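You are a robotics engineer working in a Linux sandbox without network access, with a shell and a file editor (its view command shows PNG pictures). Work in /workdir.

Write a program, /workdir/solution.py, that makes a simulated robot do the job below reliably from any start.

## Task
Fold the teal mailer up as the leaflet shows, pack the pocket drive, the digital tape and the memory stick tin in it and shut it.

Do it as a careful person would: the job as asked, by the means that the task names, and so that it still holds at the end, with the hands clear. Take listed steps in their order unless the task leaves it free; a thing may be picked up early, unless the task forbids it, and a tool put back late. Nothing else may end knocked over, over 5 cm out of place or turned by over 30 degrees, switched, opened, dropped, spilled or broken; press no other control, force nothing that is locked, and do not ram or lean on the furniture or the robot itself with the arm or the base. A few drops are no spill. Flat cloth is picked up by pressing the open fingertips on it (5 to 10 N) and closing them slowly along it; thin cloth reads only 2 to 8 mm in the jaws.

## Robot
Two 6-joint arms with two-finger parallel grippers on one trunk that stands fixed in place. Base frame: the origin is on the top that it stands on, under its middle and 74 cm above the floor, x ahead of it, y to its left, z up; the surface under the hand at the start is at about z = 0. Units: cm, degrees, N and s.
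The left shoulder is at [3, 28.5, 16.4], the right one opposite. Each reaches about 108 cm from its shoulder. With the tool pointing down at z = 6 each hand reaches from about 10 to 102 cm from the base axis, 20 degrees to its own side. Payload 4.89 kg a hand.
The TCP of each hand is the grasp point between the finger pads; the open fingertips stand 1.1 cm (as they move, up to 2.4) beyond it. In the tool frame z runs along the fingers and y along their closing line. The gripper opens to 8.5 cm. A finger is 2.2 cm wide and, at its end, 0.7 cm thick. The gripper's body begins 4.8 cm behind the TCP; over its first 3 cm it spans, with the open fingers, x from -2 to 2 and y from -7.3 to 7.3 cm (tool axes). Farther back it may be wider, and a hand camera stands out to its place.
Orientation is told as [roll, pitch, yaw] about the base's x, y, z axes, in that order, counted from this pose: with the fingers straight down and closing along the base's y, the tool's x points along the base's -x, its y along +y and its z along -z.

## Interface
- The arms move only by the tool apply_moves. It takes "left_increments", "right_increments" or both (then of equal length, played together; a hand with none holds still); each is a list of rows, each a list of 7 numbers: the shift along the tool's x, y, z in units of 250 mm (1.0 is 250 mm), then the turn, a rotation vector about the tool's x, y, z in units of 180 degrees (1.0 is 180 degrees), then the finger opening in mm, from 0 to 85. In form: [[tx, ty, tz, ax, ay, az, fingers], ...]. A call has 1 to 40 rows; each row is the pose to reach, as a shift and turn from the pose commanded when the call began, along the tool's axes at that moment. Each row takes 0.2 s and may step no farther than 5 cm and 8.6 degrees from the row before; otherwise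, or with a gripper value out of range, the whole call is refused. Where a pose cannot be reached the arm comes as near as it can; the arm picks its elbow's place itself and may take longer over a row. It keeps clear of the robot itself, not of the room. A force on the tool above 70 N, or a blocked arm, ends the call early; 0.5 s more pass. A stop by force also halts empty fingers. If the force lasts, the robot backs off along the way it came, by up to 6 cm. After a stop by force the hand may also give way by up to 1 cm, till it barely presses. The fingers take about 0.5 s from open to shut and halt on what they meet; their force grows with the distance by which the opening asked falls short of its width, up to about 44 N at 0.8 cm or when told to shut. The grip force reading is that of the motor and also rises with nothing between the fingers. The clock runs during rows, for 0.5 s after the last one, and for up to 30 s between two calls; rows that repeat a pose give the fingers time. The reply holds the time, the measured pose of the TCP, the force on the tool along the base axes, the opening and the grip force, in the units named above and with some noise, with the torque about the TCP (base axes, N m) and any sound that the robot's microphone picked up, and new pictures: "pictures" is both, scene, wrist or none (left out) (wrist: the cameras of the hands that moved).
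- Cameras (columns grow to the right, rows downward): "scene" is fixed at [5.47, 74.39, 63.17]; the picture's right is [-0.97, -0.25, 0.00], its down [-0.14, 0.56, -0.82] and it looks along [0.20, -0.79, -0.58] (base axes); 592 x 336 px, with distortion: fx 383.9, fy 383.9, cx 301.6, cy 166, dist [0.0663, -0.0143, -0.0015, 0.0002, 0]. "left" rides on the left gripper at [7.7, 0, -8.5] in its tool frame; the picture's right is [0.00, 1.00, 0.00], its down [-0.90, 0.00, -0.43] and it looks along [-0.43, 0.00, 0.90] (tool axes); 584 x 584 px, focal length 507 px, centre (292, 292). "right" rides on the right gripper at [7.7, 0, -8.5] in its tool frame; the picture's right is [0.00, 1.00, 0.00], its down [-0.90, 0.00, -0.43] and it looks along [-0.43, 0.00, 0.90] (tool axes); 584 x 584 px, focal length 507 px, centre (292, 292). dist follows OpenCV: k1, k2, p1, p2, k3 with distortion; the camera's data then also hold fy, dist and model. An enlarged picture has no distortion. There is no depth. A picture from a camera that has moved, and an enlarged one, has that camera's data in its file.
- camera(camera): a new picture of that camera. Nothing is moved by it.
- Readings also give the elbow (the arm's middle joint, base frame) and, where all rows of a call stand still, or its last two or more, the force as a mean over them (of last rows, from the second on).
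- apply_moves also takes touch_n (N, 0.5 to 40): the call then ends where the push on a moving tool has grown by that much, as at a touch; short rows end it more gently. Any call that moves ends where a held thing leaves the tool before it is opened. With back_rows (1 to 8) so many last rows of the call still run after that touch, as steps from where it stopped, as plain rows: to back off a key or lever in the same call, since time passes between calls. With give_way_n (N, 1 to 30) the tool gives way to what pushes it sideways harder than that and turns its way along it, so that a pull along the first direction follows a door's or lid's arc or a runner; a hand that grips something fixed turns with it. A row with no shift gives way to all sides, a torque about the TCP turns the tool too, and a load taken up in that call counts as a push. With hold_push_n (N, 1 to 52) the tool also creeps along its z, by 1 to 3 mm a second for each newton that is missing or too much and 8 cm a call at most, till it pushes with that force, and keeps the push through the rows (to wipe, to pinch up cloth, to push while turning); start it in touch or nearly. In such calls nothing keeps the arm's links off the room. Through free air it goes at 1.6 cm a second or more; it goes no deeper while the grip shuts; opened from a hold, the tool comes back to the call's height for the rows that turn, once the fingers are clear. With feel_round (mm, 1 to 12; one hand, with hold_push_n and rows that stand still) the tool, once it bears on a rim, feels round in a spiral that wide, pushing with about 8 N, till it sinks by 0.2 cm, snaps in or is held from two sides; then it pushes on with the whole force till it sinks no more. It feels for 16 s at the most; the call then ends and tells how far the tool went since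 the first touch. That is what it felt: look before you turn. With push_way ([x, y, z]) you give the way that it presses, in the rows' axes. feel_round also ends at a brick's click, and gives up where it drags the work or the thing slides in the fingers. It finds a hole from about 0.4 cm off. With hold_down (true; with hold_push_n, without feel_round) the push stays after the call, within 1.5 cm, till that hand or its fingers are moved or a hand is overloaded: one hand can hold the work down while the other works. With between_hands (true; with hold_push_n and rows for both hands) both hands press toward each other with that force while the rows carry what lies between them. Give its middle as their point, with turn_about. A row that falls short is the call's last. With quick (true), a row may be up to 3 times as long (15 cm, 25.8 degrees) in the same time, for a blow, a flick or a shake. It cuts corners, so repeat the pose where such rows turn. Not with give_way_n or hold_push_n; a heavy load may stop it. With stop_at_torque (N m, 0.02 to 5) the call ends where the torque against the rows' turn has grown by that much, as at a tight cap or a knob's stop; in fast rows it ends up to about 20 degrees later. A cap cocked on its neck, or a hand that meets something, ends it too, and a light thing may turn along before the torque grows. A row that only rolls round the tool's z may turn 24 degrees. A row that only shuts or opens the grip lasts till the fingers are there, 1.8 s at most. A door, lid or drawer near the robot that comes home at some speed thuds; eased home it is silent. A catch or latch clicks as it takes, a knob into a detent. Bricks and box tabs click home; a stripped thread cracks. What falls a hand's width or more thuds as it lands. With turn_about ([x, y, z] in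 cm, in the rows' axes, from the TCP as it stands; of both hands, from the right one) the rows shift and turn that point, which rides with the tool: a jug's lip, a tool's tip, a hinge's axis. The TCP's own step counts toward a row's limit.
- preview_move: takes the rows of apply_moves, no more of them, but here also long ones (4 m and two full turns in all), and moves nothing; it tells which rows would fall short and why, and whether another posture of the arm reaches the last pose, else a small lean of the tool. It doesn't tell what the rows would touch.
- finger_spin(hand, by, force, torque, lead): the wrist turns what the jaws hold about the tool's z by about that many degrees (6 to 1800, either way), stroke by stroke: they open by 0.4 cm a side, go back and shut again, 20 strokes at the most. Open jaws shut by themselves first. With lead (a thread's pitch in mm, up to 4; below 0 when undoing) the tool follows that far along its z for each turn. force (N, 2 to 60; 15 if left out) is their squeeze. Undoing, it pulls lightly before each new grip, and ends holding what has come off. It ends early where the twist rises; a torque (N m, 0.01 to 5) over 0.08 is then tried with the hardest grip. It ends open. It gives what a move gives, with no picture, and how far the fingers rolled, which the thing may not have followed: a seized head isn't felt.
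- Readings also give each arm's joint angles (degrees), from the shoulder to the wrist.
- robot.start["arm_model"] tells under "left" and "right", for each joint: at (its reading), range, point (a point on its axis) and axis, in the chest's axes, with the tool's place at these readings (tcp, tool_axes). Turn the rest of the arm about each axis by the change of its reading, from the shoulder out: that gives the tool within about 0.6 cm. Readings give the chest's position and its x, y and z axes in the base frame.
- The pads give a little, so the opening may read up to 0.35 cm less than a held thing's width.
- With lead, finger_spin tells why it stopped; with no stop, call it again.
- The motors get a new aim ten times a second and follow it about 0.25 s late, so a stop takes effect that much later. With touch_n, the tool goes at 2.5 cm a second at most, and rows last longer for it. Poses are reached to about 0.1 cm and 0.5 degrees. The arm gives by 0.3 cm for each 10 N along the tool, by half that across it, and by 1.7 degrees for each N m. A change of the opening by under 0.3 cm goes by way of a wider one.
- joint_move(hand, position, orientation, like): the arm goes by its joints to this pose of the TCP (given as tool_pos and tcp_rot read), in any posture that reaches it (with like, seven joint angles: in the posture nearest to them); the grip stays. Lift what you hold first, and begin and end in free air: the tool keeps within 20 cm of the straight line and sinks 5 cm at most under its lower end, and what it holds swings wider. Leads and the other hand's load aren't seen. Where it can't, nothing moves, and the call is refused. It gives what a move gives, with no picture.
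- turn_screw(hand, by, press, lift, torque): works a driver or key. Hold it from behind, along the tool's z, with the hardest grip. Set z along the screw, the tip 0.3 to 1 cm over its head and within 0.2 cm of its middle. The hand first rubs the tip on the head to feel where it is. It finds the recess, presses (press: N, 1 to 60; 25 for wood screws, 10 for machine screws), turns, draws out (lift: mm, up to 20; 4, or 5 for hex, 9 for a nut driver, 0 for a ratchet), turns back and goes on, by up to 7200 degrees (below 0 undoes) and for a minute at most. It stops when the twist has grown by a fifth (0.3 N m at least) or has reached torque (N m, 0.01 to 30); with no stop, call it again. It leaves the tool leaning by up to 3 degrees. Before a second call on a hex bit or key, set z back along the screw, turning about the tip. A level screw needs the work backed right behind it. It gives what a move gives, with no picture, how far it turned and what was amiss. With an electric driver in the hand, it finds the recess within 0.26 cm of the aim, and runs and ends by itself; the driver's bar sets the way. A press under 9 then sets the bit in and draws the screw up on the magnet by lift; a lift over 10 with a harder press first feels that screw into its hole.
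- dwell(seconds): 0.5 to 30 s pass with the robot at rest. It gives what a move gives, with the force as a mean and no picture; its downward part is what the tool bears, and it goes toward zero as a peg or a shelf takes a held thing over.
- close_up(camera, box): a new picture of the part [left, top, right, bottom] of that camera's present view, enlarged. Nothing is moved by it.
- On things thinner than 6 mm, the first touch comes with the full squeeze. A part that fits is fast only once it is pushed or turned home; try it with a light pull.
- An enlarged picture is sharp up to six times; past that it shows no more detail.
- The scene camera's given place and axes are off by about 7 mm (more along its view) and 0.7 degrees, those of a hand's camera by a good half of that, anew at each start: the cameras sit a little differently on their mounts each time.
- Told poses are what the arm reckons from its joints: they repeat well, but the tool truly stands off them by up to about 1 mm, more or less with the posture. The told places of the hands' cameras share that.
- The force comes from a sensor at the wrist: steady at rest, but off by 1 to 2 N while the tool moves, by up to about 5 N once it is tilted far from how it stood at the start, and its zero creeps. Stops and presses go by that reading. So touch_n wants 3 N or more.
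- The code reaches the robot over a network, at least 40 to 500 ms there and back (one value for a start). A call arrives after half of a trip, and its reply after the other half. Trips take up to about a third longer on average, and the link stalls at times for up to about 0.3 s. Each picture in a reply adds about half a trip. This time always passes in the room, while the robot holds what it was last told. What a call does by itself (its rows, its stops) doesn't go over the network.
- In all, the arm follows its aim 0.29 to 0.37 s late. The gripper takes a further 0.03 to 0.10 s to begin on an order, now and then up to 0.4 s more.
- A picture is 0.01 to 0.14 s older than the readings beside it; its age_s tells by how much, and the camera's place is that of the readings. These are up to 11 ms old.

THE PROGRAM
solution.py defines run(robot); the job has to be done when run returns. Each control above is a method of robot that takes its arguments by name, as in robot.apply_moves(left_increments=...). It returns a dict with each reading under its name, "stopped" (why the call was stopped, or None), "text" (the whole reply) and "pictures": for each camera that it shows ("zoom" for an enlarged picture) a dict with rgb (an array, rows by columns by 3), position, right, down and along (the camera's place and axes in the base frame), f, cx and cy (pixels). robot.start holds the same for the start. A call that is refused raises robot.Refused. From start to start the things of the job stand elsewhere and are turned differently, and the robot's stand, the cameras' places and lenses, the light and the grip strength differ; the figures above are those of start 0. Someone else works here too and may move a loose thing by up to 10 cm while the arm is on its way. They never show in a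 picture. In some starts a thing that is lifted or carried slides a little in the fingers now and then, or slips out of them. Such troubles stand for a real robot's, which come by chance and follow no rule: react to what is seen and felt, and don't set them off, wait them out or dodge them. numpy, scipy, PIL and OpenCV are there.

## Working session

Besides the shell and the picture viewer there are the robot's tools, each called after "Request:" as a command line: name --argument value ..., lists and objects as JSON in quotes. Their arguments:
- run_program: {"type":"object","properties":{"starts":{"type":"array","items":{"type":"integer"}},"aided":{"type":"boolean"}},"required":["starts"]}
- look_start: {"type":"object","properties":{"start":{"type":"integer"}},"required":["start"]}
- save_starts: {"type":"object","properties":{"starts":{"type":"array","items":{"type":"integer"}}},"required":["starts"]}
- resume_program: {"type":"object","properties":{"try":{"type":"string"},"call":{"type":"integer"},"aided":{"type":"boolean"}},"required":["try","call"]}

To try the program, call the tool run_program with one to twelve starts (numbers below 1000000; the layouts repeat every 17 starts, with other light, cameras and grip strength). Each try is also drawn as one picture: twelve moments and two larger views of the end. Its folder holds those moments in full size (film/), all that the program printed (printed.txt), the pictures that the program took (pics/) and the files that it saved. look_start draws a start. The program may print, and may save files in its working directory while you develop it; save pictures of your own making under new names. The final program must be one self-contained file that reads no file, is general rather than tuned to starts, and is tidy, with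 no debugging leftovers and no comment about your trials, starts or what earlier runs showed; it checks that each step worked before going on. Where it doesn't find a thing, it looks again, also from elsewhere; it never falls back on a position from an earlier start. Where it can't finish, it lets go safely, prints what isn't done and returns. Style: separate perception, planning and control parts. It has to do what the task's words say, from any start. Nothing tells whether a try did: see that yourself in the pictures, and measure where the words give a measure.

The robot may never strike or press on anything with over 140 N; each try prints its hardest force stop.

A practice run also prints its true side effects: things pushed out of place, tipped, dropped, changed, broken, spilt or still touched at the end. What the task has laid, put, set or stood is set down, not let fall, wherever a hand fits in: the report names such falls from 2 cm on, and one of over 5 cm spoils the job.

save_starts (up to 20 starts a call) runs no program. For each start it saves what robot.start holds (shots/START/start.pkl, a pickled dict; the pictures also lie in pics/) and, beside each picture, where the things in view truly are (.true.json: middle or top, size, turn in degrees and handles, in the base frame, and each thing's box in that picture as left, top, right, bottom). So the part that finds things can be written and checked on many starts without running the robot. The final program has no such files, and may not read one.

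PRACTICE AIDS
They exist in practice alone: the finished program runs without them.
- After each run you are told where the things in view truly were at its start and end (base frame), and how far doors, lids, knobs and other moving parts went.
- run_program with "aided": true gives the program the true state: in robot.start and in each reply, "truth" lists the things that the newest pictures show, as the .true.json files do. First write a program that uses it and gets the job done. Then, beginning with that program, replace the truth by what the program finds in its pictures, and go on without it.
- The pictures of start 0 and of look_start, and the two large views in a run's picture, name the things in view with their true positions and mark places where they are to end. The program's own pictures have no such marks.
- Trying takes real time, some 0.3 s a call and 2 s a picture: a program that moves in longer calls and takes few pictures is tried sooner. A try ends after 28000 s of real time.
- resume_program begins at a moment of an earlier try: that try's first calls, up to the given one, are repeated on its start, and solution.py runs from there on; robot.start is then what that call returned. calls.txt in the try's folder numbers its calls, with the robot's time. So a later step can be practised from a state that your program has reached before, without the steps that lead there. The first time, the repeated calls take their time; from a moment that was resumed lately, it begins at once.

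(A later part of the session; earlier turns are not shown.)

```bash
cd /workdir; wc -l src/*.py; cat dev/build.sh; cat dev/exp_job.py
```

```text
  259 src/10_model.py
  361 src/20_perception.py
  253 src/30_planning.py
  132 src/40_control.py
  452 src/50_steps.py
  242 src/60_job.py
 1699 total
#!/bin/bash
# build.sh [exp file]: dev build with hooks; no argument = final build
cd /workdir
if [ -z "$1" ]; then cat src/*.py > solution.py; else cat src/*.py dev/hooks.py $1 > solution.py; fi
python -m py_compile solution.py
PEEK = 'scene'
STATE = None      # path of a state file to resume from
STOP = 99
ATTEMPTS = 3; TASK_ATTEMPTS = 4
import traceback as _tb, time as _time
def _short(k): return {'front':'F','back':'B','lid':'L','tuck':'T'}.get(k) or ''.join(w[0] for w in k.split())
def _wrap(cls, name, after):
    f = getattr(cls, name) if not isinstance(cls, dict) else cls[name]
    def call(*a, **k):
        t = _time.process_time(); r = f(*a, **k); after(r, _time.process_time() - t, *a); return r
    if isinstance(cls, dict): cls[name] = call
    else: setattr(cls, name, call)
def _looked(r, t, s, *a):
    m = s.seen; txt = ''
    if 'teal mailer' in TRUTH:
        F = true_frame(); txt = 'err (%.2f %.2f) %.1f' % (*F.from_base((*m.frame.xy, 0))[:2], wrap(m.frame.yaw - F.yaw))
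    log('   LOOK (%.1f %.1f %.0f)' % (*m.frame.xy, wrap(m.frame.yaw)), txt, 'ag %.2f' % agreement(m, s.views), ' '.join('%s=%.0f' % (_short(k), v) for k, v in m.folds.items()), '%.1fs' % t)
def _planned(r, t, tb, m, st, *a):
    log('   PLAN', st.name, r[0], '(%.1f %.1f %.0f)' % (*r[1][-1].xy, wrap(r[1][-1].yaw)), '%.1fs' % t)
def _found(r, t, views, name, *a):
    txt = r and '(%.1f %.1f %.1f) %.0f t%.0f' % (*r.origin, r.yaw, np.linalg.norm(r.lean))
    if r and name in TRUTH: txt += ' err (%.2f %.2f)' % tuple(-r.from_base(TRUTH[name]['centre'])[:2])
    log('   ITEM', name, txt, '%.1fs' % t)
_wrap(Job, 'make_room', lambda r, t, j, st, *a: log('   ROOM', [v for v in r if isinstance(v,(str,int))], '%.1f' % room_in_place(j.scout.table, j.scout.mailer, st).max())); _wrap(Scout, 'look', _looked); _wrap(globals(), 'plan_move', _planned); _wrap(globals(), 'find_item', _found); _wrap(globals(), 'measure_item', _found)
_print = print
def print(*a, **k):
    if 'file' in k: _print(*a, **k)
    else: _print(*a); log('   PRINT', *a)
def run(robot):
    robot = Spy(robot, PEEK if robot.start.get('truth') else None); LAST[0] = robot.start
    job = Job(robot); S = job.scout; first = 0
    if STATE:
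        d = _pickle.load(open(STATE, 'rb')); first = d['k']; S.mounts = d['mounts']; S.mailer = Mailer(Frame(*d['frame']), d['folds'])
        S.items = {n: f and Frame(*f) for n, f in d['items'].items()}; S.table = Table.__new__(Table); S.table.__dict__.update(d['table'])
        MOUNTS[0] = S.mounts; S.look()
    MOUNTS[0] = S.mounts
    tasks = job.tasks()
    def staged(k, words, action):
        def call(*a):
            TAG[0] = words; log('==', k, words, 'call', robot.n, 't', job.hands.reply['t'])
            if S.table and k not in done:
                done.add(k); FRAME[0] = S.mailer.frame
                _pickle.dump({'k': k, 'mounts': S.mounts, 'frame': (*S.mailer.frame.xy, S.mailer.frame.yaw), 'folds': S.mailer.folds,
                              'items': {n: f and (*f.xy, f.yaw) for n, f in S.items.items()}, 'table': {a: b.astype('f4') for a, b in S.table.__dict__.items()}}, open(f'state{k:02d}.pkl', 'wb'))
            return action(*a)
        return call
    done = set()
    job.tasks = lambda: [(w, staged(k, w, f), *a) for k, (w, f, *a) in enumerate(tasks)][first:STOP]
    try: job.run()
    except Exception: log(_tb.format_exc()); _print('EXCEPTION', _tb.format_exc().splitlines()[-1])
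    if S.seen and S.seen.folds.get('lid', 0) > 30:
        m = refine(S.seen, S.views + S.side_view(), {'lid': 10, 'back': 3}); log('   SIDE', m.folds['lid'], m.folds['back'])
```

```bash
cd /workdir; cat src/10_model.py
```

```text
"""Fold the teal mailer, pack the drive, the tape and the tin in it, and shut it.

Parts: model (card and hand geometry), perception, planning, control, and the job's steps.
Lengths are in cm and angles in degrees. The mailer's own axes are u (along its walls,
to the right), v (from the front wall toward the lid) and z, from the middle of its floor.
"""
import collections
import contextlib
import itertools

import cv2
import numpy as np
from scipy import ndimage, optimize, sparse
from scipy.sparse import csgraph
from scipy.spatial.transform import Rotation

# ======================================================================================
# Model
# ======================================================================================

UP = np.array([0.0, 0.0, 1.0])
HANDS = ('left', 'right')
OTHER = {'left': 'right', 'right': 'left'}
SIGN = {'left': -1, 'right': 1}

# The robot.
SHOULDER = {'left': np.array([6.0, 42.0, 16.4]), 'right': np.array([6.0, -42.0, 16.4])}
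UPPER_ARM, FOREARM, WRIST_OFFSET, HAND_LENGTH = 42.5, 39.2, 13.4, 26.6
POST = np.array([(0, 0, 2, 4.4), (0, 0, 6, 4.4), (4.6, 0, 11.5, 3.3), (0, 0, 11.5, 3.5), (-5, 0, 11.5, 3.5),
                 (-1, 0, 16, 2.5), (-2, 0, 20, 2.5), (-4, 0, 25, 3), (-6, 0, 30, 3)], float)
ARM_FEET = np.array([(*SHOULDER[hand][:2], z, 7.6) for hand in HANDS for z in (0, 8, 16)])
TRUNK = np.vstack([POST, ARM_FEET])   # balls: x, y, z, radius
SHOULDER_SWEEPS = np.array([(*SHOULDER[hand], 21.6) for hand in HANDS])
MIDDLE_YAW = {'left': -40, 'right': 40}
TIP = 2.4                    # shut fingertips beyond the TCP
FINGER_HALF_WIDTH = 1.1
PAD = 0.65                   # thickness of a finger's end

# The blank.
CARD = 0.3
FLOOR_U, FLOOR_V = 9.82, 6.15
WALL, WALL_TOP, INNER_WALL, LID, TUCK = 7.1, 0.71, 6.82, 11.97, 6.48
EAR_U, WING_U = 9.5, 8.67

# What goes in, from the bottom of the stack up: length, width, thickness.
ITEMS = {'pocket drive': (10.5, 5.5, 1.6), 'digital tape': (8.0, 5.8, 1.6), 'memory stick tin': (9.5, 4.5, 1.7)}
LABEL_SHARE = (0.705, 0.555)
TRAY_FLOOR = 0.5


class Failure(Exception):
    """A step could not be done."""


def stack_level(name):
    """The height of an item's underside in the box."""
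    return CARD + sum(size[2] for size in list(ITEMS.values())[:list(ITEMS).index(name)])


def turn(axis, degrees):
    return Rotation.from_rotvec(np.asarray(axis, float) * np.radians(degrees)).as_matrix()


def heading(degrees):
    return np.array([np.cos(np.radians(degrees)), np.sin(np.radians(degrees))])


def bearing(vector):
    return np.degrees(np.arctan2(vector[1], vector[0]))


def wrap(degrees, about=0.0):
    return (degrees - about + 180.0) % 360.0 - 180.0 + about


def rectangle(u0, u1, v0, v1):
    return [(u0, v0), (u1, v0), (u1, v1), (u0, v1)]


def make_panels():
    """Each panel's parent, outward direction, crease distance and convex outline when flat."""
    top, lid_end = FLOOR_V + WALL, FLOOR_V + WALL + LID
    tuck = [(8.25, lid_end), (8.25, 29.7), (7.7, 31.1), (6.3, lid_end + TUCK)]
    panels = {
        'floor': (None, (0, 0), 0, rectangle(-FLOOR_U, FLOOR_U, -FLOOR_V, FLOOR_V)),
        'front': ('floor', (0, -1), FLOOR_V, rectangle(-EAR_U, EAR_U, -top, -FLOOR_V)),
        'back': ('floor', (0, 1), FLOOR_V, rectangle(-EAR_U, EAR_U, FLOOR_V, top)),
        'lid': ('back', (0, 1), top, rectangle(-WING_U, WING_U, top, lid_end)),
        'tuck': ('lid', (0, 1), lid_end, tuck + [(-u, v) for u, v in tuck[::-1]]),
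    }
    ear = np.array([(EAR_U, 6.45), (15.05, 6.45), (15.05, 11.5), (12.3, 13.0), (EAR_U, 13.0)])
    wing = np.array([(WING_U, 13.5), (11.5, 14.8), (13.3, 16.5), (14.85, 18.7), (14.85, 22.4), (WING_U, 24.6)])
    a, b, c, d = np.cumsum([FLOOR_U, WALL, WALL_TOP, INNER_WALL])
    for side, s in SIGN.items():
        out = (s, 0)
        panels[side + ' front ear'] = ('front', out, EAR_U, ear * (s, -1))
        panels[side + ' back ear'] = ('back', out, EAR_U, ear * (s, 1))
        panels[side + ' wing'] = ('lid', out, WING_U, wing * (s, 1))
        panels[side + ' outer'] = ('floor', out, a, rectangle(s * a, s * b, -6.2, 6.2))
        panels[side + ' top'] = (side + ' outer', out, b, rectangle(s * b, s * c, -5.85, 5.85))
        panels[side + ' inner'] = (side + ' top', out, c, [(s * c, -5.85), (s * d, -5.6), (s * d, 5.6), (s * c, 5.85)])
    return {name: (parent, np.array([*out, 0.0]), crease, np.array([(u, v, CARD / 2) for u, v in outline]))
            for name, (parent, out, crease, outline) in panels.items()}


PANELS = make_panels()


def panel_placements(folds):
    """Rotation and shift of each panel in the mailer's axes, for the given crease angles."""
    placed = {'floor': (np.eye(3), np.zeros(3))}
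    for name, (parent, out, crease, _) in PANELS.items():
        if parent:
            rot, shift = placed[parent]
            fold = turn((out[1], -out[0], 0), folds.get(name, 0.0))
            pivot = out * crease + UP * CARD / 2
            placed[name] = (rot @ fold, shift + rot @ (pivot - fold @ pivot))
    return placed


def attitude(yaw, lean):
    """The axes of a thing that is turned by `yaw`, and whose top then leans by a level vector of degrees."""
    return turn((-lean[1], lean[0], 0), 1.0) @ turn(UP, yaw)


class Frame:
    """The place of a thing's underside, its turn and its lean."""

    def __init__(self, x, y, yaw, z=0.0, lean=(0, 0)):
        self.origin = np.array([x, y, z], float)
        self.xy, self.yaw, self.z, self.lean = self.origin[:2], float(yaw), float(z), np.array(lean, float)
        self.rot = attitude(yaw, lean)

    def to_base(self, points):
        return np.asarray(points, float) @ self.rot.T + self.origin

    def from_base(self, points):
        return (np.asarray(points, float) - self.origin) @ self.rot

    def shifted(self, u=0.0, v=0.0, z=0.0, turned=0.0):
        x, y, z = self.to_base((u, v, z))
        return Frame(x, y, self.yaw + turned, z, self.lean)

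    def same_way_round(self, other):
        return self.shifted(turned=180 * round((other.yaw - self.yaw) / 180))

    def direction(self, uv):
        return self.rot[:2, :2] @ np.asarray(uv, float)


BASE = Frame(0, 0, 0)


def finger_length(opening):
    """How far the fingertips stand beyond the TCP at an opening in mm."""
    return TIP - 5.715 * (0.9954 - np.sqrt(1 - (opening / 114.3 - 0.096) ** 2))


class Pose:
    """A hand's waypoint: where its shut fingertips are, its yaw, the lean of its wrist away
    from over them (a level vector, in degrees), its opening (mm) and the speed to get there."""

    def __init__(self, tip, yaw, lean=(0, 0), grip=0.0, speed=22.0):
        self.tip = np.array(tip, float)
        self.yaw = float(yaw)
        self.lean = np.array(lean, float)
        self.grip = float(grip)
        self.speed = speed

    @classmethod
    def from_reading(cls, position, rpy, yaw_near):
        rot = Rotation.from_euler('xyz', rpy, degrees=True).as_matrix()
        axis = rot[:, 2]
        lean = axis[:2] / max(np.hypot(*axis[:2]), 1e-9) * np.degrees(np.arccos(min(1.0, axis[2])))
        yaw = bearing((turn((lean[1], -lean[0], 0), 1.0) @ rot)[:, 0])
        return cls(np.array(position) - TIP * axis, wrap(yaw, yaw_near), lean)

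    @property
    def rot(self):
        return attitude(self.yaw, self.lean) * [-1.0, 1.0, -1.0]

    @property
    def tcp(self):
        return self.tip - TIP * self.rot[:, 2]

    def but(self, shift=(0, 0, 0), z=None, **changes):
        values = {'tip': self.tip + shift, 'yaw': self.yaw, 'lean': self.lean, 'grip': self.grip, **changes}
        pose = Pose(**values)
        if z is not None:
            pose.tip[2] = z
        return pose

    def toward(self, goal, part):
        return Pose(self.tip + part * (goal.tip - self.tip), self.yaw + part * (goal.yaw - self.yaw),
                    self.lean + part * (goal.lean - self.lean), goal.grip)


def hand_pose(hand, frame, point, camera, lean=(0, 0), grip=0.0, speed=22.0, contact=(0, 0, 0)):
    """The pose that brings the tool's point `contact` (tool axes, from the shut fingertips) to
    `point`, with the hand's camera on the side `camera`. All directions are in `frame`."""
    yaw = wrap(bearing(-frame.direction(camera)), MIDDLE_YAW[hand])
    pose = Pose(frame.to_base(point), yaw, frame.lean + frame.direction(lean), grip, speed)
    pose.tip = pose.tip - pose.rot @ contact
    return pose


def lookout(hand, xy):
    """Where a hand's fingertips stand while its camera watches a mailer at xy (one place or many)."""
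    x, y = np.maximum(xy[..., 0], 26), np.clip(xy[..., 1], -8, 8)
    return np.stack(np.broadcast_arrays(x, y - 20 * SIGN[hand], 42.0), -1)


def watching(hand, xy):
    return Pose(lookout(hand, xy), 90 * SIGN[hand], grip=85)


def peering(hand, frame):
    """The pose in which a hand's camera sees the box from its side."""
    return hand_pose(hand, frame, (19 * SIGN[hand], -2, 14), (SIGN[hand], 0), (35 * SIGN[hand], 0), 85)


def on_panel(name, u, v, folds, outside=CARD / 2):
    """Where the blank's point (u, v) on that panel's outer face is, once it is folded so."""
    rot, shift = panel_placements(folds)[name]
    return rot @ [u, v, CARD / 2 - outside] + shift


WRIST_BALL = 13


def arm_balls(hand, tips, rots, grips):
    """Balls round a hand and its arm for a row of poses, and the angles of its first and last joints."""
    s, count = SIGN[hand], len(tips)
    half, short = np.asarray(grips) / 20, TIP - finger_length(np.asarray(grips))
    fingers = [(0, side * (half + y), short + h, r) for side in (-1, 1)
               for y, h, r in ((0.3, 1.0, 1.3), (0.6, 3.0, 1.5), (1.7, 5.0, 1.9))]
    body = [(0, -4.5 - half / 5, 9.5, 2), (0, 4.5 + half / 5, 9.5, 2), (0, 0, 9.5, 3), (8, 0, 12.4, 2.6),
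            (-3.8, 0, 12.5, 2), (0, 0, 14, 4), (0, 0, 20, 4), (0, 0, HAND_LENGTH, 4.5)]
    local = np.array([np.broadcast_arrays(*ball, half)[:4] for ball in fingers + body]).transpose(2, 0, 1)
    centres = tips[:, None] + np.einsum('nij,nkj->nki', rots, local[..., :3] * (1, 1, -1))
    wrist = centres[:, -1] - SHOULDER[hand]
    spread = np.maximum(np.hypot(wrist[:, 0], wrist[:, 1]), WRIST_OFFSET)
    swing = np.arctan2(wrist[:, 1], wrist[:, 0]) - s * np.arcsin(WRIST_OFFSET / spread)
    across = np.stack([-np.sin(swing), np.cos(swing), np.zeros(count)], 1)
    ahead = np.cross(rots[:, :, 2], across)
    ahead /= np.linalg.norm(ahead, axis=1, keepdims=True)
    knuckle = wrist - 10 * ahead
    cuff = knuckle - s * WRIST_OFFSET * across
    span = np.linalg.norm(cuff, axis=1, keepdims=True)
    along = (span ** 2 + UPPER_ARM ** 2 - FOREARM ** 2) / (2 * span)
    elbow = (along * cuff + np.sqrt(np.maximum(UPPER_ARM ** 2 - along ** 2, 0)) * np.cross(cuff, across)) / span
    arm = np.stack([knuckle, (knuckle + cuff) / 2] + [cuff + part * (elbow - cuff) for part in (0, 0.2, 0.4, 0.6, 0.8, 1)]
                   + [s * 15 * across + part * elbow for part in (1, 0.75, 0.5, 0.25, 0)] + [s * 8 * across], 1)
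    radii = np.broadcast_to(np.repeat([5.0, 6.5], [8, 6])[:, None], (count, 14, 1))
    balls = np.concatenate([np.concatenate([centres, local[..., 3:]], 2), np.concatenate([arm + SHOULDER[hand], radii], 2)], 1)
    roll = np.arctan2(np.sum(rots[:, :, 1] * ahead, 1), -np.sum(rots[:, :, 0] * ahead, 1))
    return balls, np.degrees(swing), np.degrees(roll)
```

```bash
cd /workdir; cat src/20_perception.py
```

```text
# ======================================================================================
# Perception
# ======================================================================================

LIKELY_ITEM = 0.37           # the least score of a match that counts as an item


class View:
    """A picture of a hand's camera. `mount` is how far that camera sits off its told place
    (turn and shift in its own axes); `blockers` are balls round the robot's own parts."""

    def __init__(self, picture, hand, mount, blockers):
        self.hand, self.mount = hand, mount
        self.told_axes = np.array([picture['right'], picture['down'], picture['along']], float).T
        self.told_place = np.array(picture['position'], float)
        self.focal, self.centre = picture['f'], np.array([picture['cx'], picture['cy']]) - 0.5
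        self.rgb = cv2.GaussianBlur(np.asarray(picture['rgb'], np.float32), (0, 0), 0.8)
        red, green, blue = cv2.split(self.rgb + 4)
        self.teal = (green > 1.3 * red) & (green > 0.92 * blue)
        self.patches = ndimage.label(self.teal)[0]
        self.greenness = green - red
        hidden = np.zeros(red.shape, np.uint8)
        depths = (blockers[:, :3] - self.place) @ self.axes[:, 2]
        for ball, depth in zip(blockers, depths):
            if depth > 1.5 * ball[3]:
                fill(hidden, self.project(ball[:3] + 1.15 * ball[3] * BALL_SKIN))
        self.seen = (hidden == 0) | self.teal

    @property
    def axes(self):
        return self.told_axes @ turn(self.mount[:3], 1.0)

    @property
    def place(self):
        return self.told_place + self.told_axes @ self.mount[3:]

    def project(self, points):
        local = (points - self.place) @ self.axes
        return self.centre + self.focal * local[..., :2] / np.maximum(local[..., 2:], 1.0)


BALL_SKIN = np.array([d / np.linalg.norm(d) for d in itertools.product((-1, 0, 1), repeat=3) if any(d)])


def fill(mask, pixels, value=1):
    corners = np.round(np.clip(pixels, -2e4, 2e4) * 16).astype(np.int32)
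    cv2.fillConvexPoly(mask, cv2.convexHull(corners), value, shift=4)


def sample(image, pixels):
    """The image's values at these pixels; 0 outside it."""
    return ndimage.map_coordinates(np.asarray(image, np.float32), [pixels[..., 1], pixels[..., 0]], order=1)


def from_above(view, image, grid):
    """The image as it would lie on the points of `grid`."""
    return cv2.remap(np.asarray(image, np.float32), view.project(grid).astype(np.float32), None, cv2.INTER_LINEAR)


def rim_samples():
    """Points along each panel's rim when flat: the panel's number, the point, the way out."""
    rows = []
    for number, (_, _, _, outline) in enumerate(PANELS.values()):
        for a, b in zip(outline, np.roll(outline, -1, 0)):
            length = np.linalg.norm(b - a)
            out = np.cross(b - a, UP) / length
            out *= np.sign(out @ (a - outline.mean(0)))
            count = int(length / 0.8)
            rows += [(number, *(a + (b - a) * (k + 1) / (count + 1)), *out) for k in range(count)]
    rows = np.array(rows)
    return rows[:, 0].astype(int), rows[:, 1:4], rows[:, 4:]


RIM_PANEL, RIM_POINT, RIM_OUT = rim_samples()


class Mailer:
    """Where the mailer lies and how its creases stand."""

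    def __init__(self, frame, folds, placed=None):
        self.frame, self.folds, self.placed = frame, dict(folds), placed or panel_placements(folds)
        self.rots = frame.rot @ np.array([self.placed[name][0] for name in PANELS])
        self.shifts = frame.to_base([self.placed[name][1] for name in PANELS])

    def moved(self, frame):
        return Mailer(frame, self.folds, self.placed)

    def place(self, panels, points):
        return np.einsum('nij,nj->ni', self.rots[panels], points) + self.shifts[panels]

    def facing(self, view):
        """For each panel, the step from its middle layer to the face that the view sees."""
        return np.sign(np.sum((view.place - self.shifts) * self.rots[:, :, 2], 1))[:, None] * UP * CARD / 2

    def silhouette(self, view, step=1):
        mask = np.zeros(view.teal[::step, ::step].shape, np.uint8)
        corners = [(outline + face) @ rot.T + shift
                   for (*_, outline), face, rot, shift in zip(PANELS.values(), self.facing(view), self.rots, self.shifts)]
        pixels = view.project(np.vstack(corners)) / step
        for polygon in np.split(pixels, np.cumsum([len(c) for c in corners])[:-1]):
            fill(mask, polygon)
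        return mask > 0


def overlap(mailer, views, step=4):
    """How well the model's silhouettes match the teal patches that they touch, from 0 to 1."""
    both = either = 0
    for view in views:
        model, patches = mailer.silhouette(view, step) & view.seen[::step, ::step], view.patches[::step, ::step]
        sizes = np.bincount(patches.ravel())
        covered = np.bincount(patches[model], minlength=len(sizes))
        both, either = both + covered[1:].sum(), either + covered[0] + sizes[1:][covered[1:] > 0].sum()
    return both / max(either, 1)


def match_edges(mailer, view, reach):
    """Pairs points of the model's silhouette with the nearest teal edge within `reach` cm.
    Also tells which of the silhouette's points have one."""
    points = RIM_POINT + mailer.facing(view)[RIM_PANEL]
    world = mailer.place(RIM_PANEL, points)
    pixels = view.project(world)
    along = view.project(mailer.place(RIM_PANEL, points + 0.1 * np.cross(RIM_OUT, UP))) - pixels
    outward = view.project(mailer.place(RIM_PANEL, points + 0.1 * RIM_OUT)) - pixels
    normals = along[:, ::-1] * (1, -1) / np.maximum(np.linalg.norm(along, axis=1, keepdims=True), 1e-9)
    normals *= np.where(np.sum(normals * outward, 1, keepdims=True) < 0, -1, 1)
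    scale = view.focal / np.linalg.norm(world - view.place, axis=1, keepdims=True)
    open_ground = view.seen & ~mailer.silhouette(view)
    rim = np.all([sample(open_ground, pixels + normals * np.maximum(2.5, way * scale)) > 0.9 for way in (0.2, 0.7)], 0)
    ways = np.linspace(-reach, reach, 41)
    lines = pixels[:, None] + ways[:, None] * (normals * scale)[:, None]
    inner, outer = lines - 1.5 * normals[:, None], lines + 1.5 * normals[:, None]
    crossing = (sample(view.teal, 2 * inner - lines) > 0.5) & (sample(view.seen & ~view.teal, 2 * outer - lines) > 0.5)
    drop = np.maximum(sample(view.greenness, inner) - sample(view.greenness, outer), 0) * crossing
    best = np.argmax(drop * (1 - 0.5 * np.abs(ways) / reach), 1)
    found = rim & (drop.max(1) > 0)
    targets = lines[np.arange(len(lines)), best]
    return RIM_PANEL[found], points[found], targets[found], (normals / scale)[found], found[rim]


def agreement(mailer, views):
    """The share of the model's silhouettes that runs along teal edges."""
    found = np.concatenate([match_edges(mailer, view, 0.4)[-1] for view in views])
    return found.sum() / max(len(found), 1)


def refine(mailer, views, loose=None, calibrate=False, reaches=(1.6, 0.8, 0.4)):
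    """Fits the mailer's place to the edges of its silhouettes, with the creases in `loose`
    ({name: likely error}) and, if asked, the mounts of the cameras."""
    loose = loose or {}
    mounts = list({view.hand: view.mount for view in views}.values()) if calibrate else []
    prior = np.r_[mailer.frame.xy, mailer.frame.yaw, [mailer.folds.get(name, 0.0) for name in loose], np.zeros(6 * len(mounts))]
    spread = np.r_[5, 5, 10, list(loose.values()), [0.4, 0.4, 0.4, 0.4, 0.4, 0.7] * len(mounts)]
    values = np.concatenate([prior[:3 + len(loose)], *mounts])

    def build(values):
        for mount, error in zip(mounts, values[3 + len(loose):].reshape(-1, 6)):
            mount[:] = error
        return Mailer(Frame(*values[:3]), {**mailer.folds, **dict(zip(loose, values[3:]))})

    def misfit(values, pairs):
        model = build(values)
        gaps = [np.sum((view.project(model.place(panels, points)) - targets) * normals, 1)
                for view, (panels, points, targets, normals, _) in zip(views, pairs)]
        gaps = np.concatenate(gaps) / 0.08
        return np.r_[0.4 * np.sign(gaps) * np.sqrt(np.log1p(gaps ** 2)), (values - prior) / spread]

    for reach in reaches:
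        pairs = [match_edges(build(values), view, reach) for view in views]
        values = optimize.least_squares(misfit, values, args=(pairs,), x_scale=spread, max_nfev=12).x
    return build(values)


def search_mailer(views, folds):
    """The mailer's rough place, wherever it lies in the pictures; None if there is no teal."""
    view = max(views, key=lambda view: view.teal.sum())
    if not view.teal.any():
        return None
    row, column = ndimage.center_of_mass(view.patches == np.argmax(np.bincount(view.patches[view.teal])))
    ray = view.axes @ [*(([column, row] - view.centre) / view.focal), 1.0]
    middle = (view.place - ray * view.place[2] / ray[2])[:2]
    shape = Mailer(BASE, folds)

    def climb(place, stride):
        score = overlap(shape.moved(Frame(*place)), views, 8)
        while True:
            tries = [place + sign * step for step in np.diag([1, 1, 3]) * stride for sign in (-1, 1)]
            scores = [overlap(shape.moved(Frame(*tried)), views, 8) for tried in tries]
            if max(scores) <= score:
                return score, place
            score, place = max(scores), tries[np.argmax(scores)]

    found = [(0, np.array([*(middle - 4 * heading(yaw + 90)), yaw])) for yaw in range(0, 360, 30)]
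    for stride, keep in ((4, 5), (2, 2), (0.7, 1)):
        found = sorted((climb(place, stride) for _, place in found), key=lambda result: -result[0])[:keep]
    return shape.moved(Frame(*found[0][1]))


def track_mailer(views, mailer, expected):
    """Fits the mailer near its last place, or failing that anywhere, with its folds somewhere on their way to `expected`."""
    shapes = [{**mailer.folds, **{name: part * fold + (1 - part) * mailer.folds.get(name, 0) for name, fold in expected.items()}}
              for part in np.linspace(1, 0, 9 if expected else 1)]
    loose = dict.fromkeys(shapes[0], 10)

    def settle(frame):
        likeliest = max(shapes, key=lambda folds: overlap(Mailer(frame, folds), views) - 0.004 * shapes.index(folds))
        fit = refine(Mailer(frame, likeliest), views, loose)
        return agreement(fit, views), fit

    fits = [settle(mailer.frame)]
    for folds in shapes[::8]:
        rough = fits[-1][0] < 0.75 and search_mailer(views, folds)
        if rough:
            fits.append(settle(rough.frame))
    return max(fits, key=lambda fit: fit[0])[1]


def flap_fold(mailer, views, name):
    """A standing flap's fold, told by the thin brown line of its cut upper edge."""
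    on_flap = RIM_PANEL == list(PANELS).index(name)
    panels, points, outs = RIM_PANEL[on_flap], RIM_POINT[on_flap], RIM_OUT[on_flap]
    lines = [cv2.GaussianBlur(cv2.morphologyEx(-view.greenness / view.rgb.mean(), cv2.MORPH_TOPHAT, np.ones((9, 9))), (0, 0), 2)
             for view in views]

    def clearness(fold):
        model = Mailer(mailer.frame, {**mailer.folds, name: fold})
        rim = model.place(panels, points)
        upper = rim[(model.place(panels, points + outs) - rim)[:, 2] > 0.3]
        return np.mean([np.median(sample(image, view.project(upper))) for image, view in zip(lines, views)]) if len(upper) else 0

    return max(range(-40, 141, 3), key=clearness)


def search_item(view, name, frames, span, cell):
    """The best match for an item's outline and label within `span` of any of these frames: its score and frame."""
    length, width, thickness = ITEMS[name]
    ticks = np.arange(-span - length / 2 - 0.5, span + length / 2 + 0.5, cell)
    grid = np.stack([*np.meshgrid(ticks, ticks), np.full((len(ticks),) * 2, thickness)], -1)
    red, green, blue = cv2.split(view.rgb + 4)
    is_blue, is_red = (blue > 1.4 * red) & ~view.teal, red / green > 1.25 * np.maximum(green / blue, 1) ** 1.5
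    colour = {'pocket drive': is_blue * 2.2 - 0.8, 'digital tape': is_red * 2.2 - 0.8}.get(name, -2.0 * (is_blue | is_red))
    layers = np.dstack([np.log(view.rgb + 12), colour, -2.0 * view.teal]).astype(np.float32)
    layers[[0, -1]] = layers[:, [0, -1]] = np.nan
    best = (-np.inf, None)
    for frame in frames:
        above = from_above(view, layers, frame.to_base(grid))
        smooth = cv2.GaussianBlur(above[..., :3], (0, 0), 0.1 / cell)
        slopes = [np.nan_to_num(np.abs(np.gradient(smooth, cell, axis=axis)).sum(2)) for axis in (1, 0)]
        score = np.where(np.abs(grid[..., :2]).max(2) > span, -9.0, 0.0)
        for layer, share in ((3, (1, 1)), (4, LABEL_SHARE)):
            size = np.array([width * share[1], length * share[0]]) / cell
            score += np.minimum(cv2.blur(np.nan_to_num(above[..., layer]), [round(side) for side in size]), 0)
            for k in (0, 1):
                edge = np.maximum(slopes[k] - slopes[1 - k], 0)
                side = ndimage.uniform_filter1d(edge / (edge + 1.5), round(size[1 - k]), axis=k)
                score += (np.roll(side, round(size[k] / 2), 1 - k) + np.roll(side, -round(size[k] / 2), 1 - k)) / 8
        if score.max() > best[0]:
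            best = (score.max(), frame.shifted(*grid.reshape(-1, 3)[score.argmax(), :2]))
    return best


def find_item(views, name, floor, middle, span):
    """The frame of an item (v along its length) that lies at the height `floor` within `span` of `middle`, or None."""
    frames = [Frame(*middle, yaw, floor) for yaw in range(0, 180, 6)]
    _, frame, view = max([(*search_item(view, name, frames, span, 0.25), view) for view in views], key=lambda fit: fit[0])
    score, frame = search_item(view, name, [frame.shifted(turned=turned) for turned in range(-4, 5)], 1, 0.06)
    return frame if score > LIKELY_ITEM else None


def label_rim(view, name, frame, reach):
    """For each side of an item's label: two of its points, the line on which the picture shows them, and its normal."""
    length, width, thickness = ITEMS[name]
    half = np.array([width * LABEL_SHARE[1], length * LABEL_SHARE[0], 0]) / 2
    tones, parts, ways = np.log(view.rgb[..., 1] + 12), np.linspace(0, 1, 24), np.linspace(-reach, reach, 21)
    shifts = ways[:, None, None] * (1 - parts) + ways[:, None] * parts
    for out in np.array([(1, 0, 0), (-1, 0, 0), (0, 1, 0), (0, -1, 0)]):
        points = half * (out + np.outer(1.6 * parts - 0.8, np.cross(out, UP))) + thickness * UP
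        lines = points + shifts.reshape(-1, len(parts), 1) * out
        inner, outer = (view.project(frame.to_base(lines + step * out)) for step in (-0.08, 0.08))
        best = np.argmax(np.quantile(sample(tones, inner) - sample(tones, outer), 0.3, 1)), [0, -1]
        normal = np.subtract(*outer[best])[::-1] * (1, -1)
        yield points[[0, -1]], (inner[best] + outer[best]) / 2, normal / np.linalg.norm(normal)


def fit_label(view, name, frame):
    """Fits an item's place, height and lean to the rim of its label."""
    prior = values = np.array([*frame.xy, frame.yaw, frame.z, 0, 0])
    spread = np.array([3, 3, 10, 0.7, 5, 5])

    def misfit(values, sides):
        frame = Frame(*values[:4], values[4:])
        gaps = np.concatenate([(view.project(frame.to_base(points)) - pixels) @ normal for points, pixels, normal in sides])
        return np.r_[2 * np.sign(gaps) * np.sqrt(np.log1p(gaps ** 2)), (values - prior) / spread]

    for reach in (0.6, 0.3):
        sides = list(label_rim(view, name, Frame(*values[:4], values[4:]), reach))
        values = optimize.least_squares(misfit, values, args=(sides,), x_scale=spread).x
    return Frame(*values[:4], values[4:])


def measure_item(view, name, guess):
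    """The frame of an item that is close to the camera and near to `guess`, or None."""
    fits = []
    for rise in (-0.8, 0, 0.8):
        frames = [Frame(*guess.xy, guess.yaw + turned, guess.z + rise) for turned in range(-9, 10, 3)]
        level = search_item(view, name, frames, 3, 0.15)[1]
        fits += [level, fit_label(view, name, level)]
    score, frame = search_item(view, name, fits, 0.1, 0.06)
    return frame if score > LIKELY_ITEM else None


class Table:
    """A map of the table: where it is bare, where it ends, and how high things on it may be."""
    CELL = 0.5
    LEVELS = (0, 2.5, 6.5, 11, 18, 27)
    CORNER = np.array([-25.0, -70.0])
    GRID = np.stack(np.meshgrid(np.arange(-25, 90, CELL), np.arange(-70, 70, CELL), [0.0], indexing='ij'), -1)[:, :, 0]

    def __init__(self, views, mailer, items):
        bare = np.any([from_above(view, self._bare(view, mailer), self.GRID) > 0.5 for view in views], 0)
        top = np.zeros(bare.shape, np.uint8)
        fill(top, np.argwhere(bare)[:, ::-1])
        from_feet, from_post = self._distance_from(ARM_FEET), self._distance_from(POST)
        things = ndimage.binary_opening((top > 0) & ~bare & (from_feet > 2) & (from_post > 2), iterations=5)
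        things = ndimage.binary_dilation(things, iterations=4, mask=~bare)
        things = things[tuple(ndimage.distance_transform_edt(top == 0, return_indices=True)[1])]
        heights = things * np.maximum(1.7 * self._distance(~things), 6.5)
        for item in items:
            heights[things & np.all(np.abs(item.from_base(self.GRID)[..., :2]) < (8, 11), axis=2)] = 2.5
        self.flat_room = np.minimum(self._distance(things) - 0.5, from_feet)
        self.low_room = np.minimum(self.flat_room, self._distance_from(POST[:1]))
        self.support = self._distance(top == 0)
        self.room_below = np.dstack([self._distance(heights > level) for level in self.LEVELS[:-1]])

    @staticmethod
    def _bare(view, mailer):
        """The smooth, evenly coloured ground round the mailer, and the mailer itself."""
        card = mailer.silhouette(view)
        ring = ndimage.binary_dilation(card, iterations=20) & ~ndimage.binary_dilation(card, iterations=8) & view.seen
        if not ring.any():
            return card
        tones = np.log(cv2.GaussianBlur(view.rgb, (0, 0), 1.3) + 12)
        tint = np.diff(tones, axis=2)
        plain = view.seen & (np.hypot(*np.gradient(tones.mean(2))) < 0.02)
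        plain &= np.abs(tint - np.median(tint[ring], 0)).sum(2) < 0.13
        patches, _ = ndimage.label(ndimage.binary_erosion(plain, iterations=3, border_value=1))
        borders = np.bincount(patches[ring], minlength=patches.max() + 1)
        return ndimage.binary_dilation(card | (patches > 0) & (borders[patches] > 0.06 * ring.sum()), iterations=6)

    def _distance(self, mask):
        if not mask.any():
            return np.full(mask.shape, 99.0)
        return self.CELL * (ndimage.distance_transform_edt(~mask) - ndimage.distance_transform_edt(mask))

    def _distance_from(self, balls):
        return np.min(np.linalg.norm(self.GRID[:, :, None, :2] - balls[:, :2], axis=3) - balls[:, 3], 2)

    def read(self, layer, points):
        cells = np.clip(np.round((points[..., :2] - self.CORNER) / self.CELL).astype(int), 0, np.array(layer.shape[:2]) - 1)
        return layer[cells[..., 0], cells[..., 1]]
```

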